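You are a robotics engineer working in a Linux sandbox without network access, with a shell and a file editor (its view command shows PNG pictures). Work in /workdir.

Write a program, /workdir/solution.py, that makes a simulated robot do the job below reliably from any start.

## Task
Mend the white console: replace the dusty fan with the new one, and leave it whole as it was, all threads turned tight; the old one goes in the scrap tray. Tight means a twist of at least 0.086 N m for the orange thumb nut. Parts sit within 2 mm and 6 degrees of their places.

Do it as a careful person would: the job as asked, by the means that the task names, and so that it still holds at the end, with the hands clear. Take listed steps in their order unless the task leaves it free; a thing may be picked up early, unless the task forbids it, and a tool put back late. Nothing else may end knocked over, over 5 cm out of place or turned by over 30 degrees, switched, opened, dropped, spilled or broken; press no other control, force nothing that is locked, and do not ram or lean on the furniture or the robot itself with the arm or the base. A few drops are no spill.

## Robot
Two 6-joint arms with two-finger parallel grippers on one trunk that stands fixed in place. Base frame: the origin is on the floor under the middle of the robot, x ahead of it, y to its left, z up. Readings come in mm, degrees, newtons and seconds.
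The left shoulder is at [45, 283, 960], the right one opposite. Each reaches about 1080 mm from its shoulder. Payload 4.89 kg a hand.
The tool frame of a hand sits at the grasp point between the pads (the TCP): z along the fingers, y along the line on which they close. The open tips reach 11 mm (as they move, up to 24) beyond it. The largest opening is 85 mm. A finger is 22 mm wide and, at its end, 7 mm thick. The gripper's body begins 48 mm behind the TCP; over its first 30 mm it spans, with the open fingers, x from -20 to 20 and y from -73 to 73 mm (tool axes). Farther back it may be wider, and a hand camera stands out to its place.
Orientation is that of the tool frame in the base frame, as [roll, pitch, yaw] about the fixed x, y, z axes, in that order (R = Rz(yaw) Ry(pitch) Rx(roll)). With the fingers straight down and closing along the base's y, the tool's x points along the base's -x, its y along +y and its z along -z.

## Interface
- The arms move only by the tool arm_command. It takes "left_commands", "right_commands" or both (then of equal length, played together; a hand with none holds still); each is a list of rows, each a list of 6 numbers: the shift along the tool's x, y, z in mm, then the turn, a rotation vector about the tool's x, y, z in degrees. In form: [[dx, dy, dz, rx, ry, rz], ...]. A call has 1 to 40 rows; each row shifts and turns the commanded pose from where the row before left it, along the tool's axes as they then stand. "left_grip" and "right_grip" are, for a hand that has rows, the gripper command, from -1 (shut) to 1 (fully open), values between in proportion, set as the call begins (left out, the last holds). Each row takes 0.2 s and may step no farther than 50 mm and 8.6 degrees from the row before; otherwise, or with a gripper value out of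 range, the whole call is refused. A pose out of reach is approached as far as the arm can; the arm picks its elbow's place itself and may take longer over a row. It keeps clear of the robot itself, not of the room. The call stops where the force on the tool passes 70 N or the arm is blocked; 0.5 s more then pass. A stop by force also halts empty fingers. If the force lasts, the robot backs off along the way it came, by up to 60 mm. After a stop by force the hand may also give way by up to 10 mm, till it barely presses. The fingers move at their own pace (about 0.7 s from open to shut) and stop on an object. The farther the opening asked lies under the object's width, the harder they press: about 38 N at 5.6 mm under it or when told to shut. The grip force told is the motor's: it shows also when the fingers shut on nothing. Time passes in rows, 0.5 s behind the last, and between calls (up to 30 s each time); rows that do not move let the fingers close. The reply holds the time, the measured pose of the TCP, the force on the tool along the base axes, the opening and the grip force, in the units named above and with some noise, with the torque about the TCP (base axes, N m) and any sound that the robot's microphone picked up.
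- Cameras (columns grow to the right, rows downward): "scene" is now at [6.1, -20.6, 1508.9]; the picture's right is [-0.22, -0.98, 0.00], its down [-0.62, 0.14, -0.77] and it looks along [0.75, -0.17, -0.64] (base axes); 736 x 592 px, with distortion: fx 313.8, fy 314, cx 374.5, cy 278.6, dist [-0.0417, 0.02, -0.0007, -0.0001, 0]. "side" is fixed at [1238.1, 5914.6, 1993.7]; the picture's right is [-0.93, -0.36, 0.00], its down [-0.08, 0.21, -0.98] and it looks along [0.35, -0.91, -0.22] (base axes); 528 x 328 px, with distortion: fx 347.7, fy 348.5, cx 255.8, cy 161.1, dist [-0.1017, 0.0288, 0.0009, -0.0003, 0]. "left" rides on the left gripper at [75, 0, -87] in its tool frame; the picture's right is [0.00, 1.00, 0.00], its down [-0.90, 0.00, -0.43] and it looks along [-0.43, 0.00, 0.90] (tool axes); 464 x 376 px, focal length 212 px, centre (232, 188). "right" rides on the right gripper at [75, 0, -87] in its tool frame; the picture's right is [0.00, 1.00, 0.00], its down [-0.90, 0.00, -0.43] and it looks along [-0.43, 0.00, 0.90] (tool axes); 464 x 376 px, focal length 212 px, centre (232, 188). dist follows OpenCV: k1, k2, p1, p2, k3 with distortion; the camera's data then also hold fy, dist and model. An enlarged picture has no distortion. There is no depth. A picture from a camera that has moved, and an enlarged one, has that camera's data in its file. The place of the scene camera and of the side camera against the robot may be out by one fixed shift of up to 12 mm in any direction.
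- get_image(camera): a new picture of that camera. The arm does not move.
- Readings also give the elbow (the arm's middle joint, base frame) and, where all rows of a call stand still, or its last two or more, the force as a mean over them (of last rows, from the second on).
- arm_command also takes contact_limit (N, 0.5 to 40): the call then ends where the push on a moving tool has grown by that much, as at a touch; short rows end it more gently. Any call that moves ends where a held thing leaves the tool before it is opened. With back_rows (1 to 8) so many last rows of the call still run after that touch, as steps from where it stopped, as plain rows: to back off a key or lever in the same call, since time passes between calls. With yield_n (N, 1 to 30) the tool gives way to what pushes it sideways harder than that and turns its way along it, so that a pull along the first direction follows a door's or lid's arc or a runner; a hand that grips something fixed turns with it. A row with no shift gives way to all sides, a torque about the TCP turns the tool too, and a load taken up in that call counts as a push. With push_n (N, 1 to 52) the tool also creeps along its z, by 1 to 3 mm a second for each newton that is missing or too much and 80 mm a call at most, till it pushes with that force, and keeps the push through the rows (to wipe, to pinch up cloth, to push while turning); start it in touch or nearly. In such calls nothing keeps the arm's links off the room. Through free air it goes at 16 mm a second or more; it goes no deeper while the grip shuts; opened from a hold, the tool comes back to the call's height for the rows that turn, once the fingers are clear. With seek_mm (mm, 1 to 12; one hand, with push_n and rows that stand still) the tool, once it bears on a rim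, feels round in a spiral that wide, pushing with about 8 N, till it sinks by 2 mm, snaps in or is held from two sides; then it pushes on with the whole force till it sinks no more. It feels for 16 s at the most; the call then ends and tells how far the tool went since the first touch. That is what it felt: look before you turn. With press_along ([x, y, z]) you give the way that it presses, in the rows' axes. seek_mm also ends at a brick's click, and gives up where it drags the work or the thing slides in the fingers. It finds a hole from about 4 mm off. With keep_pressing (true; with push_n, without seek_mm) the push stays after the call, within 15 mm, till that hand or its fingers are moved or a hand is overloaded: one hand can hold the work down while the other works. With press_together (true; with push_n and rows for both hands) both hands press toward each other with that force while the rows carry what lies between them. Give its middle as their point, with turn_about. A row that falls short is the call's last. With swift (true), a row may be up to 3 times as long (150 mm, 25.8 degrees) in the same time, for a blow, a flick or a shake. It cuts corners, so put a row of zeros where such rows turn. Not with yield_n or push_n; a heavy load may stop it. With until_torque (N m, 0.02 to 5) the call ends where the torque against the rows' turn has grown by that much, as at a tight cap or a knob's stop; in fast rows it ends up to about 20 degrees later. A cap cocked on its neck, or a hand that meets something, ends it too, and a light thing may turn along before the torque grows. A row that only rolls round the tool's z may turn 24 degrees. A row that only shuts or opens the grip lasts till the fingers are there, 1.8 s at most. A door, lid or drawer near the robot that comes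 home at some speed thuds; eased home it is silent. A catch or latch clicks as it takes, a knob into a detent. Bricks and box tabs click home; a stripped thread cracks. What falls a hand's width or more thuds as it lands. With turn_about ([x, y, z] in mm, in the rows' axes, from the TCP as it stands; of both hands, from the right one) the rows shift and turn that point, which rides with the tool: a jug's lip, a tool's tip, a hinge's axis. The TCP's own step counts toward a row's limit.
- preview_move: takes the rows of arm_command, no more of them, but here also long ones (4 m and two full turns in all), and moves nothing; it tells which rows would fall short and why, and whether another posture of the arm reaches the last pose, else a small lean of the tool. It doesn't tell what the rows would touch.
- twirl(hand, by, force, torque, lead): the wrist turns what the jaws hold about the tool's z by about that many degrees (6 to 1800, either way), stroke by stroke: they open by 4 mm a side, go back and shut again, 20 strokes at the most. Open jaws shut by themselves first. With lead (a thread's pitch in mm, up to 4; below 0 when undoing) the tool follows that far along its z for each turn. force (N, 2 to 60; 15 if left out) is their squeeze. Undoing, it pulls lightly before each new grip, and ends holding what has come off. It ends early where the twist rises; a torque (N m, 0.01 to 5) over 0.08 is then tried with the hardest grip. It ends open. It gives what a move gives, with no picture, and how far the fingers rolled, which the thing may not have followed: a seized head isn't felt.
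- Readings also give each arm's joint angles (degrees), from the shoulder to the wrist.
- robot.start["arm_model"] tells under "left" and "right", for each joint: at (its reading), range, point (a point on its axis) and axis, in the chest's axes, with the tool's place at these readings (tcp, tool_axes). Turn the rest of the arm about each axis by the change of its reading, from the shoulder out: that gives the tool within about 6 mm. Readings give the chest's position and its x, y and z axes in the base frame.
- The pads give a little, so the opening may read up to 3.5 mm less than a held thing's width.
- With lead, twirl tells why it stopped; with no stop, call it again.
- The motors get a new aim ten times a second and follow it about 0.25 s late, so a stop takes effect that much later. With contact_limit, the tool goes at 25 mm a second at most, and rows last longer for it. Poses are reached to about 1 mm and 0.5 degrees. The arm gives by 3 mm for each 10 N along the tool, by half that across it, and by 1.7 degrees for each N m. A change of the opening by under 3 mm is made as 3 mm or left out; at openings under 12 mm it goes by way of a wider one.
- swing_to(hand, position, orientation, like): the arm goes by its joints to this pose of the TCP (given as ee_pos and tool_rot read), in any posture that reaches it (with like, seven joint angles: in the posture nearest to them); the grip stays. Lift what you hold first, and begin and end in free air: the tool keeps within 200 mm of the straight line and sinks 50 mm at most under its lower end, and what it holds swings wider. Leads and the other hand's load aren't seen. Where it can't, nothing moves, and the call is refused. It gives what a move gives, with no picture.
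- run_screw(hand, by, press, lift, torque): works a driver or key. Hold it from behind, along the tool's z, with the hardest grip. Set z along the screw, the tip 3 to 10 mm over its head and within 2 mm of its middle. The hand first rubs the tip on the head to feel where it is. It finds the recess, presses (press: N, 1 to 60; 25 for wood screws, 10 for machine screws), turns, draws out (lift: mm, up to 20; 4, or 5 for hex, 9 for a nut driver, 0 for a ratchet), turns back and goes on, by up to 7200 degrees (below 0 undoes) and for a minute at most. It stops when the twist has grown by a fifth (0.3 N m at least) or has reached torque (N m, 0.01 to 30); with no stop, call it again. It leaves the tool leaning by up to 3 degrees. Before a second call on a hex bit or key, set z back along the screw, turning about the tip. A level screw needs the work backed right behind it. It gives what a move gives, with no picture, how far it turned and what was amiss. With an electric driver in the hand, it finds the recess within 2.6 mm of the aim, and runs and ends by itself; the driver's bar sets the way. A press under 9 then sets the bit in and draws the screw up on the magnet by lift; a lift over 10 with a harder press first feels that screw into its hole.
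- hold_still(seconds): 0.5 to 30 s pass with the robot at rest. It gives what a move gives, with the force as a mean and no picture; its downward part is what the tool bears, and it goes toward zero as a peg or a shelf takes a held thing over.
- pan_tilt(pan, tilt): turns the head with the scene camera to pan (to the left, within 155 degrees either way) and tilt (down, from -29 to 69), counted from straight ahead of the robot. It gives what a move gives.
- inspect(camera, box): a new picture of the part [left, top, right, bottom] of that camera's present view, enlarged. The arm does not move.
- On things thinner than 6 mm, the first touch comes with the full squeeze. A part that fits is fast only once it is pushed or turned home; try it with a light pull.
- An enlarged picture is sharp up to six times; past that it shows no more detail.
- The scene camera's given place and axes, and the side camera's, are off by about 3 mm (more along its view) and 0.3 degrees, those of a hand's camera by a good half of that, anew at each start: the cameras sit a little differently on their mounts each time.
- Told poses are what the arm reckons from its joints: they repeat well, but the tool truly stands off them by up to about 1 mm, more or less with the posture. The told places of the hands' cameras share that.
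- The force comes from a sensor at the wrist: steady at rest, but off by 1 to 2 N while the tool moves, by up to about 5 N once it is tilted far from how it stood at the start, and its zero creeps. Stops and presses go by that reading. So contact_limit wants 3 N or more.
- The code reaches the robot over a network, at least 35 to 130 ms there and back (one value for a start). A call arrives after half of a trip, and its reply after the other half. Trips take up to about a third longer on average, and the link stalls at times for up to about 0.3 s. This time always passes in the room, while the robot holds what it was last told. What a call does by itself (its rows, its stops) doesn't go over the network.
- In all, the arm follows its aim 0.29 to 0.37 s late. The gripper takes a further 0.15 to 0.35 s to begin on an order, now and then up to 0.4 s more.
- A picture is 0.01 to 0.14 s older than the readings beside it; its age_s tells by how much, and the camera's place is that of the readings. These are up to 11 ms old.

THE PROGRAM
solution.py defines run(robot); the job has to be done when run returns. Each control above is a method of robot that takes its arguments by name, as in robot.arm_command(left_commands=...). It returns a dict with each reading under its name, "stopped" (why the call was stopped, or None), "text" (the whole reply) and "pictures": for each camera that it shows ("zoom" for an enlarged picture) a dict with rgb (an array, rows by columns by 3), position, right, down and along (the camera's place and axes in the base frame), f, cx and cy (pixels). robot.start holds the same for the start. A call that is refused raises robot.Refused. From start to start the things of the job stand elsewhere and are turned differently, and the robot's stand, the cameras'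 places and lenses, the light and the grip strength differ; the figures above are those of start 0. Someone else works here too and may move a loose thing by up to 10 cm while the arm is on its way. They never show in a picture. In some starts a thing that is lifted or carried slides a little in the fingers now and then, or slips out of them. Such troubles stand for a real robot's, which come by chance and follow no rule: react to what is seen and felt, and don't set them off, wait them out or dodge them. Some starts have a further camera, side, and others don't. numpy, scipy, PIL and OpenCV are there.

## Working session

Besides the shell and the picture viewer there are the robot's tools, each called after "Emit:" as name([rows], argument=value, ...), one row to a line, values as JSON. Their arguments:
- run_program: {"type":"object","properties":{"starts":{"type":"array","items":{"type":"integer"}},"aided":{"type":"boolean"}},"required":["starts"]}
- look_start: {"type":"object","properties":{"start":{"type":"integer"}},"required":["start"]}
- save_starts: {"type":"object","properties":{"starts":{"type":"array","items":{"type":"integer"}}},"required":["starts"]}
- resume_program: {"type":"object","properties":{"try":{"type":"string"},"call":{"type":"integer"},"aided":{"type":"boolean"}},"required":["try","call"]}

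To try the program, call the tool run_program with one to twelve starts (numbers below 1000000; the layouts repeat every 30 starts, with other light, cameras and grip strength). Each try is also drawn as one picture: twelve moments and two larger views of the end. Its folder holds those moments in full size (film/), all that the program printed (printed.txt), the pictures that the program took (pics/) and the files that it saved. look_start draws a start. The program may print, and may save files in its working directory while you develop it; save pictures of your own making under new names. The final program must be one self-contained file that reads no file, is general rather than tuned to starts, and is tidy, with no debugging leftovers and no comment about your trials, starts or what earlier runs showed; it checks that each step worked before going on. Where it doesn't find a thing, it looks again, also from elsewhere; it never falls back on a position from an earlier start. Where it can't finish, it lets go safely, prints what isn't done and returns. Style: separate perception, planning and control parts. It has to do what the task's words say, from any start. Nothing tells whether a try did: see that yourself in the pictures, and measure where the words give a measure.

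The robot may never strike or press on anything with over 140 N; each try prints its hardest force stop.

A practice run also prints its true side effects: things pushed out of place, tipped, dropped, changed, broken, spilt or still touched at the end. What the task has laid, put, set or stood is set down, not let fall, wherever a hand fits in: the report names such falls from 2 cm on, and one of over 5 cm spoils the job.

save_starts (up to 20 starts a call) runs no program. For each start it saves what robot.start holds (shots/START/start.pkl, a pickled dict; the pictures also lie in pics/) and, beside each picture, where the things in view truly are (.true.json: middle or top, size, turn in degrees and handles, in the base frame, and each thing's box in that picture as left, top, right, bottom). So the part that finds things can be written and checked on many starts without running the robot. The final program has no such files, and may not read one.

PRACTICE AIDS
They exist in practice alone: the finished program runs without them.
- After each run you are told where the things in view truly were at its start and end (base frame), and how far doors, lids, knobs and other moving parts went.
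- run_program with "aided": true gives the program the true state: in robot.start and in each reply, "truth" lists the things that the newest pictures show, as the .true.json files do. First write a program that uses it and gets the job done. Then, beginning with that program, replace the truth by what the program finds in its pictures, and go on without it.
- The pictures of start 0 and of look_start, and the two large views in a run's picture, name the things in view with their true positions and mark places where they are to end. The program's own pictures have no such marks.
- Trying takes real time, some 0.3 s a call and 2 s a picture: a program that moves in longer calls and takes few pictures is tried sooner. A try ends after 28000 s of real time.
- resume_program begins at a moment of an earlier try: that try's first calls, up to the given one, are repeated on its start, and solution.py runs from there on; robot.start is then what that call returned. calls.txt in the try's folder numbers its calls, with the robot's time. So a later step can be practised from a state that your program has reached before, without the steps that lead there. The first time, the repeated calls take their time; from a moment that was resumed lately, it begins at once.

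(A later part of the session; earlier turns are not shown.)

```bash
cd /workdir && cat src/20_vision.py
```

```text
# ======================================================================================================
# Perception: pictures and fits
# ======================================================================================================

def camera_pose(picture):
    axes = np.column_stack([picture["right"], picture["down"], picture["along"]])
    return pose(picture["position"], axes=Rotation.from_matrix(axes).as_matrix())


def ray_hits_boxes(eye, points, boxes):
    """Which of the points lie behind one of the boxes, seen from the eye."""
    way = points - eye
    way[np.abs(way) < 1e-9] = 1e-9
    hit = np.zeros(points.shape[:-1], bool)
    for low, high in boxes:
        a, b = (low - eye) / way, (high - eye) / way
        enter, leave = np.minimum(a, b).max(-1), np.maximum(a, b).min(-1)
        hit |= (enter < leave) & (enter < 1) & (leave > 0)
    return hit


class View:
    """A picture with its camera's pose. For a hand's camera, also where the hand stands in its way."""

    def __init__(self, picture, camera=None, tool=None, opening=85.0, balance=1.0):
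        self.rgb = (np.asarray(picture["rgb"]) * balance).astype(np.float32)
        self.camera = camera_pose(picture) if camera is None else camera
        self.focal = np.array([picture["f"], picture.get("fy", picture["f"])], float)
        self.centre = np.array([picture["cx"], picture["cy"]], float) - 0.5
        self.dist = picture.get("dist")
        self.tool, self.opening = tool, opening
        self.screens = []   # further things in the way, as a pose and boxes in it

    def behind(self, *screens):
        """The same view with these things in the way."""
        view = copy(self)
        view.screens = list(screens)
        return view

    def project(self, points):
        local = carry(inverse(self.camera), points)
        x, y = np.moveaxis(local[..., :2] / np.maximum(local[..., 2:], 1e-3), -1, 0)
        if self.dist is not None:
            k1, k2, p1, p2, k3 = self.dist
            r = np.minimum(x * x + y * y, 4.0)
            gain = 1 + r * (k1 + r * (k2 + r * k3))
            x, y = x * gain + 2 * p1 * x * y + p2 * (r + 2 * x * x), y * gain + p1 * (r + 2 * y * y) + 2 * p2 * x * y
        return np.stack([x, y], -1) * self.focal + self.centre

    def pixels_per_mm(self, point):
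        return self.focal[0] / max(carry(inverse(self.camera), point)[2], 1.0)

    def shows(self, points, margin=2):
        pixels = self.project(points)
        seen = ((pixels >= margin) & (pixels <= np.array(self.rgb.shape[1::-1]) - 1 - margin)).all(-1)
        hand = [] if self.tool is None else [(self.tool, gripper_boxes(self.opening))]
        for frame, boxes in hand + self.screens:
            back = inverse(frame)
            seen &= ~ray_hits_boxes(carry(back, self.camera[:3, 3]), carry(back, points), boxes)
        return seen

    def box_round(self, points):
        """A part of the picture that holds the points, of the picture's own shape and a sixth of its size at least."""
        size = np.array(self.rgb.shape[1::-1])
        pixels = np.clip(self.project(points), 0, size)
        half = size / 2 * np.clip((np.ptp(pixels, axis=0) / size).max(), 1 / 6, 1)
        middle = np.clip((pixels.min(0) + pixels.max(0)) / 2, half, size - half)
        return [int(value) for value in np.r_[middle - half, middle + half]]

    def sample(self, pixels):
        pixels = np.clip(pixels, -1e4, 1e4).astype(np.float32)
        return cv2.remap(self.rgb, pixels[..., 0], pixels[..., 1], cv2.INTER_LINEAR, borderMode=cv2.BORDER_REPLICATE)

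    def colours(self, points):
        """The colours of those of the points that are in sight."""
        return self.sample(self.project(points)[None])[0][self.shows(points)]

    def from_above(self, plane, half, grain):
        """The plane as a square picture, rows along its y and columns along its x, and where that is in sight."""
        steps = np.arange(-round(half / grain), round(half / grain) + 1) * grain
        points = carry(plane, np.stack([*np.meshgrid(steps, steps), np.zeros((len(steps),) * 2)], -1))
        stride = max(1, len(steps) // 100)
        seen = self.shows(points[::stride, ::stride]).astype(np.uint8)
        seen = cv2.erode(cv2.resize(seen, points.shape[:2], interpolation=cv2.INTER_NEAREST), np.ones((3, 3)))
        return self.sample(self.project(points)), seen > 0


def search(view, kind, plane, reach, yaws, count=3):
    """The poses on a plane, within reach of its origin, at which the picture's edges run most like the kind's."""
    shape = kind.shape[np.abs(kind.shape[:, 2] - kind.face) < 2]
    shape = shape[np.unique(np.linspace(0, len(shape) - 1, 160).astype(int))]
    grain = max(kind.grain, reach / 200)
    rim = int(np.linalg.norm(shape[:, :2], axis=1).max() / grain) + 2
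    image, seen = view.from_above(plane @ pose((0, 0, kind.face)), reach + rim * grain, grain)
    image = cv2.GaussianBlur(16 * np.sqrt(image), (0, 0), 0.8)
    dx, dy = cv2.Sobel(image, cv2.CV_32F, 1, 0) / 8, cv2.Sobel(image, cv2.CV_32F, 0, 1) / 8
    channel = np.array(kind.channel, np.float32)
    gx, gy = dx @ channel, dy @ channel
    xx, xy, yy = (dx * dx).mean(-1), (dx * dy).mean(-1), (dy * dy).mean(-1)
    likeness = {}
    for index, angle in enumerate(np.arange(16) * np.pi / 8):
        c, s = np.cos(angle), np.sin(angle)
        likeness[1, index] = np.maximum((c * gx + s * gy) / np.sqrt(gx * gx + gy * gy + 4), 0) ** 3
        likeness[0, index] = ((c * c * xx + 2 * c * s * xy + s * s * yy) / (xx + yy + 4)) ** 3
    likeness = {key: np.where(seen, value, 0.2).astype(np.float32) for key, value in likeness.items()}
    size = image.shape[0] - 2 * rim
    best, best_yaw = np.full((size, size), -1.0, np.float32), np.zeros((size, size))
    for yaw in yaws:
        score = np.zeros((size, size), np.float32)
        for x, y, _, nx, ny, _, sign, _ in spun(shape, yaw):
            index = round(np.arctan2(ny, nx) * 8 / np.pi + (8 if sign < 0 else 0)) % 16
            row, column = rim + round(y / grain), rim + round(x / grain)
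            score += likeness[int(sign != 0), index][row:row + size, column:column + size]
        best_yaw[score > best] = yaw
        best = np.maximum(best, score)
    found = []
    for _ in range(count):
        row, column = np.unravel_index(best.argmax(), best.shape)
        if best[row, column] < 0:
            break
        x, y = (np.array([column, row]) - (size - 1) / 2) * grain
        found.append(plane @ pose((x, y, 0), best_yaw[row, column]))
        cv2.circle(best, (int(column), int(row)), int(4 / grain), -1.0, -1)
    return found


def match_edges(view, kind, place, span):
    """For each point of the shape in sight, the nearest strong edge of the picture within span mm across it.

    Gives the points, the edges' pixels, the normals in the picture and weights that are 0 where none is found.
    """
    points, normals = carry(place, kind.shape[:, :3]), kind.shape[:, 3:6] @ place[:3, :3].T
    facing = ((view.camera[:3, 3] - points) * normals).sum(1)
    seen = view.shows(points, margin=4) & (facing * kind.shape[:, 7] >= 0)
    points, normals, signs = points[seen], normals[seen], kind.shape[seen, 6:7]
    if not len(points):
        return kind.shape[seen, :3], np.zeros((0, 2)), np.zeros((0, 2)), np.zeros(0)
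    pixels = view.project(points)
    along = view.project(points + 0.1 * np.cross(place[:3, 2], normals)) - pixels
    along /= np.linalg.norm(along, axis=1, keepdims=True)
    across = along[:, ::-1] * [1, -1]
    across *= np.sign(((view.project(points + 0.1 * normals) - pixels) * across).sum(1, keepdims=True))
    reach = max(span * view.pixels_per_mm(place[:3, 3]), 1.5)
    sigma = max(1.2, 2 * kind.blur * view.pixels_per_mm(place[:3, 3]))
    offsets = np.arange(-np.ceil(2 * reach + 3 * sigma), np.ceil(2 * reach + 3 * sigma) + 1) / 2
    line = pixels[:, None] + offsets[:, None] * across[:, None]
    profile = sum(view.sample(line + side * along[:, None]) for side in (-1.2, 0, 1.2)) / 3
    slope = cv2.GaussianBlur(np.gradient(profile, 0.5, axis=1), (2 * int(2.5 * sigma) + 1, 1), sigma) * sigma / 1.2
    strength = np.where(signs == 0, np.sqrt((slope ** 2).mean(-1)), signs * (slope @ np.array(kind.channel)))
    middle = strength[:, 1:-1]
    peak = (middle >= strength[:, :-2]) & (middle > strength[:, 2:]) & (np.abs(offsets[1:-1]) <= reach)
    merit = np.where(peak, np.sqrt(np.maximum(middle, 0)) * np.exp(-(offsets[1:-1] / reach) ** 2), 0)
    rows, index = np.arange(len(points)), merit.argmax(1) + 1
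    before, top, after = (strength[rows, index + k] for k in (-1, 0, 1))
    offset = offsets[index] + 0.25 * (before - after) / np.minimum(before - 2 * top + after, -1e-6)
    contrast = top / (1.0 + 0.015 * profile[rows, index].mean(-1))
    weights = np.where(merit.max(1) > 0, np.clip(contrast - 0.6, 0, 2) / 2, 0)
    return kind.shape[seen, :3], pixels + np.clip(offset, -reach, reach)[:, None] * across, across, weights


def solve(misfit, state, slack, rounds=3):
    """Robust least squares. misfit gives residuals and weights; slack is how far each unknown may stray from 0."""
    for _ in range(rounds):
        residual, weights = misfit(state)
        if weights.sum() < 5:
            break
        jacobian = np.column_stack([(misfit(state + 1e-3 * unit)[0] - residual) / 1e-3 for unit in np.eye(len(state))])
        scale = max(1.5 * np.median(np.abs(residual[weights > 0])), 0.25)
        weights = weights * np.maximum(1 - (residual / (3.5 * scale)) ** 2, 0) ** 2 / (2 * scale) ** 2
        normal = jacobian.T @ (weights[:, None] * jacobian) + np.diag(1 / slack ** 2)
        state = state - np.linalg.solve(normal, jacobian.T @ (weights * residual) + state / slack ** 2)
    return state


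def edge_misfit(views, matches, place):
    residuals = [((view.project(carry(place, points)) - pixels) * across).sum(1)
                 for view, (points, pixels, across, _) in zip(views, matches)]
    return np.concatenate(residuals), np.concatenate([match[3] for match in matches])


@dataclass
class Fit:
    place: np.ndarray
    quality: float      # the share of the points in sight that lie on an edge
    seen: float         # the share of the points that are in sight

    @property
    def merit(self):
        return self.quality * min(1.0, self.seen / 0.25)


LYING = np.array([10, 10, 0.05, 0.05, 0.05, 10])    # the slack of a thing on a known face
FREE = np.array([10, 10, 5.0, 5.0, 5.0, 10])


def fit(views, kind, guess, slack, spans=(2.0, 1.4, 1.0, 0.7, 0.5)):
    """Draws a guessed pose onto the edges in the pictures."""
    state = np.zeros(6)
    for span in spans:
        matches = [match_edges(view, kind, guess @ twist(state), span) for view in views]
        state = solve(lambda s: edge_misfit(views, matches, guess @ twist(s)), state, slack)
    place = guess @ twist(state)
    residual, weights = edge_misfit(views, matches, place)
    near = max(0.7, 0.25 * views[0].pixels_per_mm(place[:3, 3]))
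    quality = (np.minimum(2 * weights, 1) * (np.abs(residual) < near)).sum() / max(len(weights), 1)
    return Fit(place, float(quality), len(weights) / len(views) / len(kind.shape))


def calibrate(views, places, top):
    """The error of the camera's told pose, as a pose in the camera's frame, and the console's true pose.

    The views show the closed console at different turns of the wrist, places are its poses as each view
    has them, and top is the height of its top as felt by the fingers.
    """
    told = [view.camera for view in views]
    console = at_height(levelled(places[0]), top)
    slack = np.array([3, 3, 3, 0.25, 0.25, 0.25, 10, 10, 0.02, 0.1, 0.1, 5])

    def placed(state):
        for view, camera in zip(views, told):
            view.camera = camera @ twist(state[:6])
        return console @ twist(state[6:])

    matches = [match_edges(view, CLOSED_CONSOLE, place, 0.6) for view, place in zip(views, places)]
    state = solve(lambda s: edge_misfit(views, matches, placed(s)), np.zeros(12), slack, rounds=15)
    return twist(state[:6]), placed(state)


def locate(view, kind, guesses, reach, swing, slack, count=3):
    """Fits of a thing that lies within reach and swing of one of the guessed poses, best first."""
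    step = min(np.degrees(2 * max(kind.grain, reach / 150) / kind.radius), 8.0)
    steps = int(min(swing, kind.period / 2) / step + 0.5)
    fits = [fit([view], kind, start, slack) for guess in guesses
            for start in search(view, kind, guess, reach, np.arange(-steps, steps + 1) * step, count)]
    return sorted(fits, key=lambda f: -f.merit)
```

```bash
cd /workdir && cat src/30_spot.py src/40_plan.py
```

```text
# ======================================================================================================
# Perception: finding things from afar
# ======================================================================================================

def console_pattern(half, grain, yaw):
    """How bright the closed console and the mat round it are in red, seen from above, and where that holds."""
    steps = np.arange(-round(half / grain), round(half / grain) + 1) * grain
    points = carry(pose(yaw=-yaw), np.stack([*np.meshgrid(steps, steps), np.zeros((len(steps),) * 2)], -1))
    u, v = np.abs(points[..., 0]), np.abs(points[..., 1])
    pattern = np.select([(u < 32) & (v < 8), (u < 52) & (v > 15) & (v < 57), (u > 77) & (u < 113) & (v < 70),
                         (u < 125) & (v < 90)], [0.2, 0.65, 0.7, 1.0], 0.55)
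    return cv2.GaussianBlur(pattern.astype(np.float32), (0, 0), 0.8), ((u < 135) & (v < 100)).astype(np.float32)


def spot_console(view, plane, reach, grain=4.0):
    """How much (up to 1) the likeliest place within reach of a plane's origin looks like the console, and its pose."""
    half = CONSOLE.radius + 15
    image, seen = view.from_above(plane, reach + half, grain)
    red, seen = cv2.GaussianBlur(image[..., 0] / 255, (0, 0), 0.8) * seen, seen.astype(np.float32)
    best = (0.0, plane)
    for yaw in range(0, 180, 3):
        pattern, mask = console_pattern(half, grain, yaw)
        area, a, aa, b, bb, ab = (cv2.matchTemplate(first, second * mask, cv2.TM_CCORR) for first, second in (
            (seen, 1), (red, 1), (red * red, 1), (seen, pattern), (seen, pattern * pattern), (red, pattern)))
        area = np.maximum(area, 1)
        spread = (aa - a * a / area + 1e-3 * area) * (bb - b * b / area + 1e-3 * area)
        score = (ab - a * b / area) / np.sqrt(np.maximum(spread, 1e-6)) * np.minimum(area / mask.sum() / 0.8, 1)
        row, column = np.unravel_index(score.argmax(), score.shape)
        if score[row, column] > best[0]:
            x, y = (np.array([column, row]) - (len(score) - 1) / 2) * grain
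            best = (float(score[row, column]), plane @ pose((x, y, 0), yaw))
    return best


def white_balance(view, console):
    """The gains of red, green and blue that make the console's top a light grey."""
    return 205 / np.percentile(view.colours(carry(console, box((0, 0), (72, 80), 0)[:, :3])), 70, axis=0)


def tint(colours):
    """Colours without their brightness."""
    return colours / (colours.sum(-1, keepdims=True) + 15)


def is_blue(colours):
    return tint(colours)[..., 2] - tint(colours)[..., 0] > 0.12


def is_brown(colours):
    return (tint(colours)[..., 0] - tint(colours)[..., 2] > 0.03) & (tint(colours)[..., 0] < 0.48)


def is_orange(colours):
    red, green, blue = np.moveaxis(tint(colours), -1, 0)
    return (red > 0.46) & (green - blue > 0.06)


def is_red(colours):
    return (tint(colours)[..., 0] > 0.46) & ~is_orange(colours)


def is_grey(colours):
    return np.ptp(tint(colours), axis=-1) < 0.08


@dataclass(eq=False)
class Part:
    """One thing of the job."""
    name: str
    kind: Kind
    colour: object          # a test that the colours at the marks pass
    marks: np.ndarray
    seat: np.ndarray = None     # its pose in the console
    rim: float = 0.0            # the height over the seat at which it meets what guides it
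    place: np.ndarray = None    # where it was last seen or laid
    seated: bool = False

    def has_colour(self, view, place):
        colours = view.colours(carry(place, self.marks[:, :3]))
        return len(colours) > 0 and self.colour(colours).mean() > 0.5

    def best_of(self, view, fits):
        """The first of the fits that is good and has the right colour, or None."""
        return next((f for f in fits if f.merit >= self.kind.good and self.has_colour(view, f.place)), None)


class Ground:
    """A map, in the console's frame, of where the mat and the bench are seen to be bare."""
    HALF, GRAIN = 640.0, 4.0

    def __init__(self):
        steps = np.arange(-self.HALF, self.HALF + 1, self.GRAIN)
        self.xy = np.stack(np.meshgrid(steps, steps), -1)
        self.bare = {level: np.zeros(self.xy.shape[:2], bool) for level in (BOARD_TOP, BENCH_TOP)}

    def plain(self, view, console, level):
        """The colours at a level, and where they are near, in sight and without an edge."""
        image, seen = view.from_above(raised(console, level), self.HALF, self.GRAIN / 2)
        image = cv2.GaussianBlur(image, (0, 0), 1.2)
        slope = np.hypot(*np.gradient(16 * np.sqrt(image), axis=(0, 1))).max(-1)
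        near = np.linalg.norm(carry(inverse(console), view.camera[:3, 3])[:2] - self.xy, axis=-1) < 400
        return image[::2, ::2], cv2.erode((seen & (slope < 3)).astype(np.uint8), np.ones((2, 2)))[::2, ::2] * near

    def add(self, view, console):
        view = view.behind(*view.screens, (console, CONSOLE_BODY))
        colours, plain = self.plain(view, console, BOARD_TOP)
        mat = cv2.morphologyEx(plain * is_blue(colours), cv2.MORPH_OPEN, np.ones((5, 5)))
        colours, plain = self.plain(view, console, BENCH_TOP)
        pale = plain * is_grey(colours) * (colours.mean(-1) > 110) * (self.xy[..., 1] < CONSOLE.half[1] + 30)
        _, patches = cv2.connectedComponents(cv2.morphologyEx(pale, cv2.MORPH_OPEN, np.ones((5, 5))))
        beside_mat = np.bincount(patches[cv2.dilate(mat, np.ones((13, 13))) > 0], minlength=patches.max() + 1)
        self.bare[BOARD_TOP] |= mat > 0
        self.bare[BENCH_TOP] |= (patches > 0) & (beside_mat[patches] > 20)


# ======================================================================================================
# Planning
# ======================================================================================================

DOWN = pose(axes=np.diag([-1.0, 1.0, -1.0]))    # the tool over a frame: fingers down, closing along its y
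TRAVEL = 50.0           # the TCP's height over the console's top on its way from place to place
OVERVIEW = 160.0        # the same for pictures of the whole mat
WIDE_OPEN = 85.0
WRIST_STOP = 168.0      # the last joint is used up to this far either way
THREAD_PITCH = 0.7


class Reach:
    """What an arm reaches with the fingers about straight down."""
    LINKS, WRIST, SIDE_STEP, HAND = 817.0, 100.0, 134.0, 242.0

    def __init__(self, start, side):
        self.foot = np.array(start["chest position"]) + np.array(start["arm_model"][side]["point"][0])

    def outward(self, frame):
        way = (frame[:3, 3] - self.foot) * [1, 1, 0]
        return way / np.linalg.norm(way)

    def spare(self, tool):
        """How much farther out the hand could go."""
        wrist = carry(tool, (0, 0, -self.HAND)) - self.foot
        level = np.sqrt(max(self.LINKS ** 2 - wrist[2] ** 2, 0))
        return float(np.hypot(level + self.WRIST, self.SIDE_STEP) - np.linalg.norm(wrist[:2]))

    def drawn_in(self, tool, spare=8.0):
        """The pose, brought as much nearer as the arm needs."""
        return pose(self.outward(tool) * min(self.spare(tool) - spare, 0)) @ tool

    def leaned(self, tool, pivot, spare=4.0):
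        """The pose, leaned back about a point by as much as the arm needs."""
        axis = np.cross(self.outward(tool), UP)
        for angle in range(25):
            leaning = pose(pivot) @ twist(np.r_[0, 0, 0, axis * angle]) @ pose(-pivot) @ tool
            if self.spare(leaning) >= spare:
                return leaning
        return None


def opening_for(kind):
    return kind.grip_width + 11


def grasp_of(kind):
    """The tool's pose in the frame of the thing that it holds."""
    return pose((0, 0, kind.grip_floor + 1 + tip_reach(kind.grip_width))) @ DOWN


def outline(kind, place):
    """Points on the upper edges of a thing."""
    return carry(place, box((0, 0), kind.half, kind.face, spacing=4)[:, :3])


def clearance(tool, opening, points):
    """How near the hand comes to any of the points."""
    local = carry(inverse(tool), points)[:, None]
    boxes = gripper_boxes(opening)
    return float(np.linalg.norm(np.maximum(np.maximum(boxes[:, 0] - local, local - boxes[:, 1]), 0), axis=-1).min())


def best_grasp(kind, place, yaw, obstacles):
    """Of the poses that a lying thing could have, the one to take it by: with room for the hand, and near a yaw."""
    if kind is NUT:
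        options = [pose(place[:3, 3], yaw + turn) for turn in (0, 45, -45, 90, -90)]
    else:
        options = [place @ pose(yaw=turn) for turn in range(0, 360, kind.period)]
    return max(options, key=lambda option: min(clearance(option @ grasp_of(kind), opening_for(kind), obstacles), 8)
               - abs(wrap(yaw_of(option) - yaw)) / 60)


def parking_spot(ground, console, reach, kind, things, margin):
    """The bare spot nearest to the robot with room for a thing and the hand, away from the other things."""
    half = max(kind.half[0] + margin, 26)
    points = carry(console, np.dstack([ground.xy, np.zeros(ground.xy.shape[:2])]))
    free = np.ones(points.shape[:2], bool)
    for other, place in things:
        room = 22 if other is FAN else 8
        free &= (np.abs(carry(inverse(place), points)[..., :2]) > np.add(other.half, room)).any(-1)
    obstacles = np.vstack([outline(other, place) for other, place in things])
    options = []
    for level, bare in ground.bare.items():
        fits = cv2.erode((bare & free).astype(np.uint8), np.ones((2 * round(half / ground.GRAIN) + 1,) * 2)) > 0
        costs = np.linalg.norm((points[fits] - reach.foot)[:, :2], axis=1) + (200 if level == BENCH_TOP else 0)
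        options += [(cost, *xy, level) for cost, xy in zip(costs, ground.xy[fits])]
    for _, *spot in sorted(options):
        tool = console @ pose(spot) @ grasp_of(kind)
        if (reach.spare(at_height(tool, console[2, 3] + TRAVEL)) > 15
                and clearance(tool, opening_for(kind), obstacles) > 12):
            return console @ pose(spot)
    return None


def parking_plan(ground, console, reach, kinds, things):
    """A spot for each of the kinds, as roomy as can be had, or None."""
    for margin in (16, 8, 4, 0):
        taken = list(things)
        for kind in kinds:
            spot = parking_spot(ground, console, reach, kind, taken, margin)
            if spot is None:
                break
            taken.append((kind, spot))
        else:
            return [spot for _, spot in taken[len(things):]]
    return None


def pose_in_tray(tray, held, reach, yaw, obstacles):
    """The tool's pose that lays the held fan on the tray's floor, with most room and least lean."""
    options = []
    for x, y, turn in product((0, -7, 7, -14, 14), (0, -6, 6, -12, 12), QUARTERS):
        place = tray @ pose((x, y, TRAY_FLOOR), turn)
        above = reach.leaned(raised(place @ inverse(held), 30), place[:3, 3] + 30 * UP)
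        if above is not None:
            tool = raised(above, -30)
            room = min(clearance(tool, FAN.grip_width + 6, obstacles), 5)
            options.append((room - tilt_of(tool) / 2 - np.hypot(x, y) / 20 - abs(wrap(yaw_of(place) - yaw)) / 90, tool))
    return max(options, key=lambda option: option[0])[1] if options else None


def rows_between(start, end):
    """Rows of arm_command that lead straight from one pose to another."""
    shift, turn = end[:3, 3] - start[:3, 3], untwist(inverse(start) @ end)[3:]
    count = int(max(np.linalg.norm(shift) / 48, np.linalg.norm(turn) / 8.4)) + 1
    frames = [pose(shift * k / count) @ start @ twist(np.r_[0, 0, 0, turn * k / count]) for k in range(count + 1)]
    return [untwist(inverse(a) @ b) for a, b in zip(frames, frames[1:])]


def roll_rows(angle, advance=0.0, step=24.0):
    """Rows that roll the tool about its z, while it goes on along it."""
    count = max(1, int(np.ceil(abs(angle) / step)))
    return [np.array([0, 0, advance, 0, 0, angle]) / count] * count


def spiral(step, rings):
    """Offsets round the origin, nearest first."""
    return [(ring * step * np.cos(angle), ring * step * np.sin(angle), 0) for ring in range(rings + 1)
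            for angle in np.linspace(0, 2 * np.pi, max(1, 6 * ring), endpoint=False)]
```

```bash
cd /workdir && cat src/50_arm.py
```

```text
# ======================================================================================================
# Control
# ======================================================================================================

class Mishap(Exception):
    """A step went wrong in a way that another attempt may mend."""


class Unfinished(Exception):
    """The job cannot go on."""


STILL = np.zeros(6)


class Arm:
    """One arm with its gripper and its camera."""

    def __init__(self, robot, side):
        self.robot, self.side = robot, side
        self.reach = Reach(robot.start, side)
        self.note(robot.start)
        self.first_picture = robot.start["pictures"][side]
        self.mount = inverse(self.tool) @ camera_pose(self.first_picture)
        self.camera_error, self.balance = np.eye(4), 1.0
        self.load, self.held = None, None   # the part in the fingers, and its pose in the tool's frame

    def note(self, reply):
        def reading(name):
            return np.array(reply[f"{self.side}_{name}"], float)

        self.tool = pose(reading("ee_pos"), axes=Rotation.from_euler("xyz", reading("tool_rot"), degrees=True).as_matrix())
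        self.lift, self.torque = reading("contact_force")[2], reading("ft_torque")[2]
        self.width, self.wrist = float(reading("width")), reading("joint angles")[-1]
        self.stopped = reply["stopped"]

    def play(self, rows, opening=None, **options):
        """Plays rows and tells whether they ran to their end. Raises Mishap if the part in the fingers is lost."""
        if opening is not None:
            options[f"{self.side}_grip"] = float(np.clip(2 * opening / WIDE_OPEN - 1, -1, 1))
        for first in range(0, len(rows), 40):
            options[f"{self.side}_commands"] = [[float(value) for value in row] for row in rows[first:first + 40]]
            self.note(self.robot.arm_command(**options))
            if self.stopped:
                break
        if self.load and self.width < self.load.kind.grip_width - 5:
            lost, self.load = self.load, None
            lost.place, lost.seated = pose(self.tool[:3, 3], yaw_of(lost.place)), False
            raise Mishap(f"the {lost.name} slipped out of the fingers")
        return not self.stopped

    def move(self, *stops, opening=None):
        """Goes through the poses in free air."""
        stops = [self.tool, *stops]
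        rows = [row for start, end in zip(stops, stops[1:]) for row in rows_between(start, end)]
        if not self.play(rows, opening) or np.linalg.norm((self.tool - stops[-1])[:3, 3]) > 6:
            self.play([STILL] * 3)
            raise Mishap("the arm did not get to where it was sent")

    def travel(self, target, height, opening=None):
        """Goes up to a height, across, and down to the target."""
        height = max(height, target[2, 3])
        above = self.reach.drawn_in(at_height(target, height), 4)
        if self.tool[2, 3] < height - 3 and apart(self.tool, target) > 3:
            self.move(self.reach.drawn_in(at_height(self.tool, height), 4))
        self.untangle(above)
        self.move(*([above] if apart(self.tool, target) > 3 and height > target[2, 3] else []), target, opening=opening)

    def wrist_at(self, target):
        """The angle that the last joint would have at the target, if it turned the short way."""
        before, after = self.reach.outward(self.tool), self.reach.outward(target)
        swing = np.degrees(np.arctan2(np.cross(before, after)[2], before @ after))
        return self.wrist + swing + wrap(yaw_of(self.tool) - yaw_of(target))

    def untangle(self, target):
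        """Rolls the hand on the spot where the turn to the target is long or would pass the wrist's stop."""
        turn = wrap(yaw_of(self.tool) - yaw_of(target))
        if abs(self.wrist_at(target)) > WRIST_STOP + 4:
            turn -= np.copysign(360, self.wrist_at(target))
        if abs(turn) > 100:
            self.roll_to(np.clip(self.wrist + turn, -WRIST_STOP, WRIST_STOP))

    def roll_to(self, wrist):
        self.play(roll_rows(wrist - self.wrist))

    def settle(self, target, tolerance=0.35, tries=4):
        """Works the last tenths of a millimetre out of the pose. The joints stick, so each try takes a run-up."""
        for _ in range(tries):
            error = untwist(inverse(self.tool) @ target)
            if np.hypot(*error[:2]) < tolerance and abs(error[5]) < tolerance:
                return
            outward = self.reach.outward(self.tool)
            away = twist(np.r_[self.tool[:3, :3].T @ (3 * np.cross(UP, outward) - 3 * outward + UP), 0, 0, 1])
            self.play([untwist(away), STILL, untwist(inverse(away) @ twist(error * [0.8, 0.8, 0, 0, 0, 0.8]))])

    def feel(self, distance, limit=4.0):
        """Goes down slowly, or up for a distance under 0, and tells whether something stopped the hand."""
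        count = int(abs(distance) / 4) + 1
        row = np.r_[self.tool[:3, :3].T @ (-UP * distance / count), 0, 0, 0]
        return not self.play([row] * count, contact_limit=limit)

    def feel_down_to(self, height, limit=4.0):
        return self.feel(self.tool[2, 3] - height, limit)

    def grip(self, part):
        self.play([STILL], opening=0)
        if not -3.5 < self.width - part.kind.grip_width < 2:
            self.play([STILL], opening=opening_for(part.kind))
            raise Mishap(f"the fingers did not get hold of the {part.name}")
        self.load, self.held = part, inverse(self.tool) @ part.place
        self.held[1, 3] = 0

    def release(self, room=8.0):
        part, self.load = self.load, None
        self.play([STILL], opening=part.kind.grip_width + room)

    def view_of(self, picture):
        camera = camera_pose(picture)
        view = View(picture, camera @ self.camera_error, camera @ inverse(self.mount), self.width, self.balance)
        view.screens = [(view.tool @ self.held, self.load.kind.body)] if self.load else []
        return view

    def look(self, points=None):
        """A new picture, enlarged round the points if there are any."""
        if points is None:
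            return self.view_of(self.robot.get_image(camera=self.side)["pictures"][self.side])
        box = View(self.first_picture, self.tool @ self.mount @ self.camera_error).box_round(points)
        return self.view_of(self.robot.inspect(camera=self.side, box=box)["pictures"]["zoom"])
```

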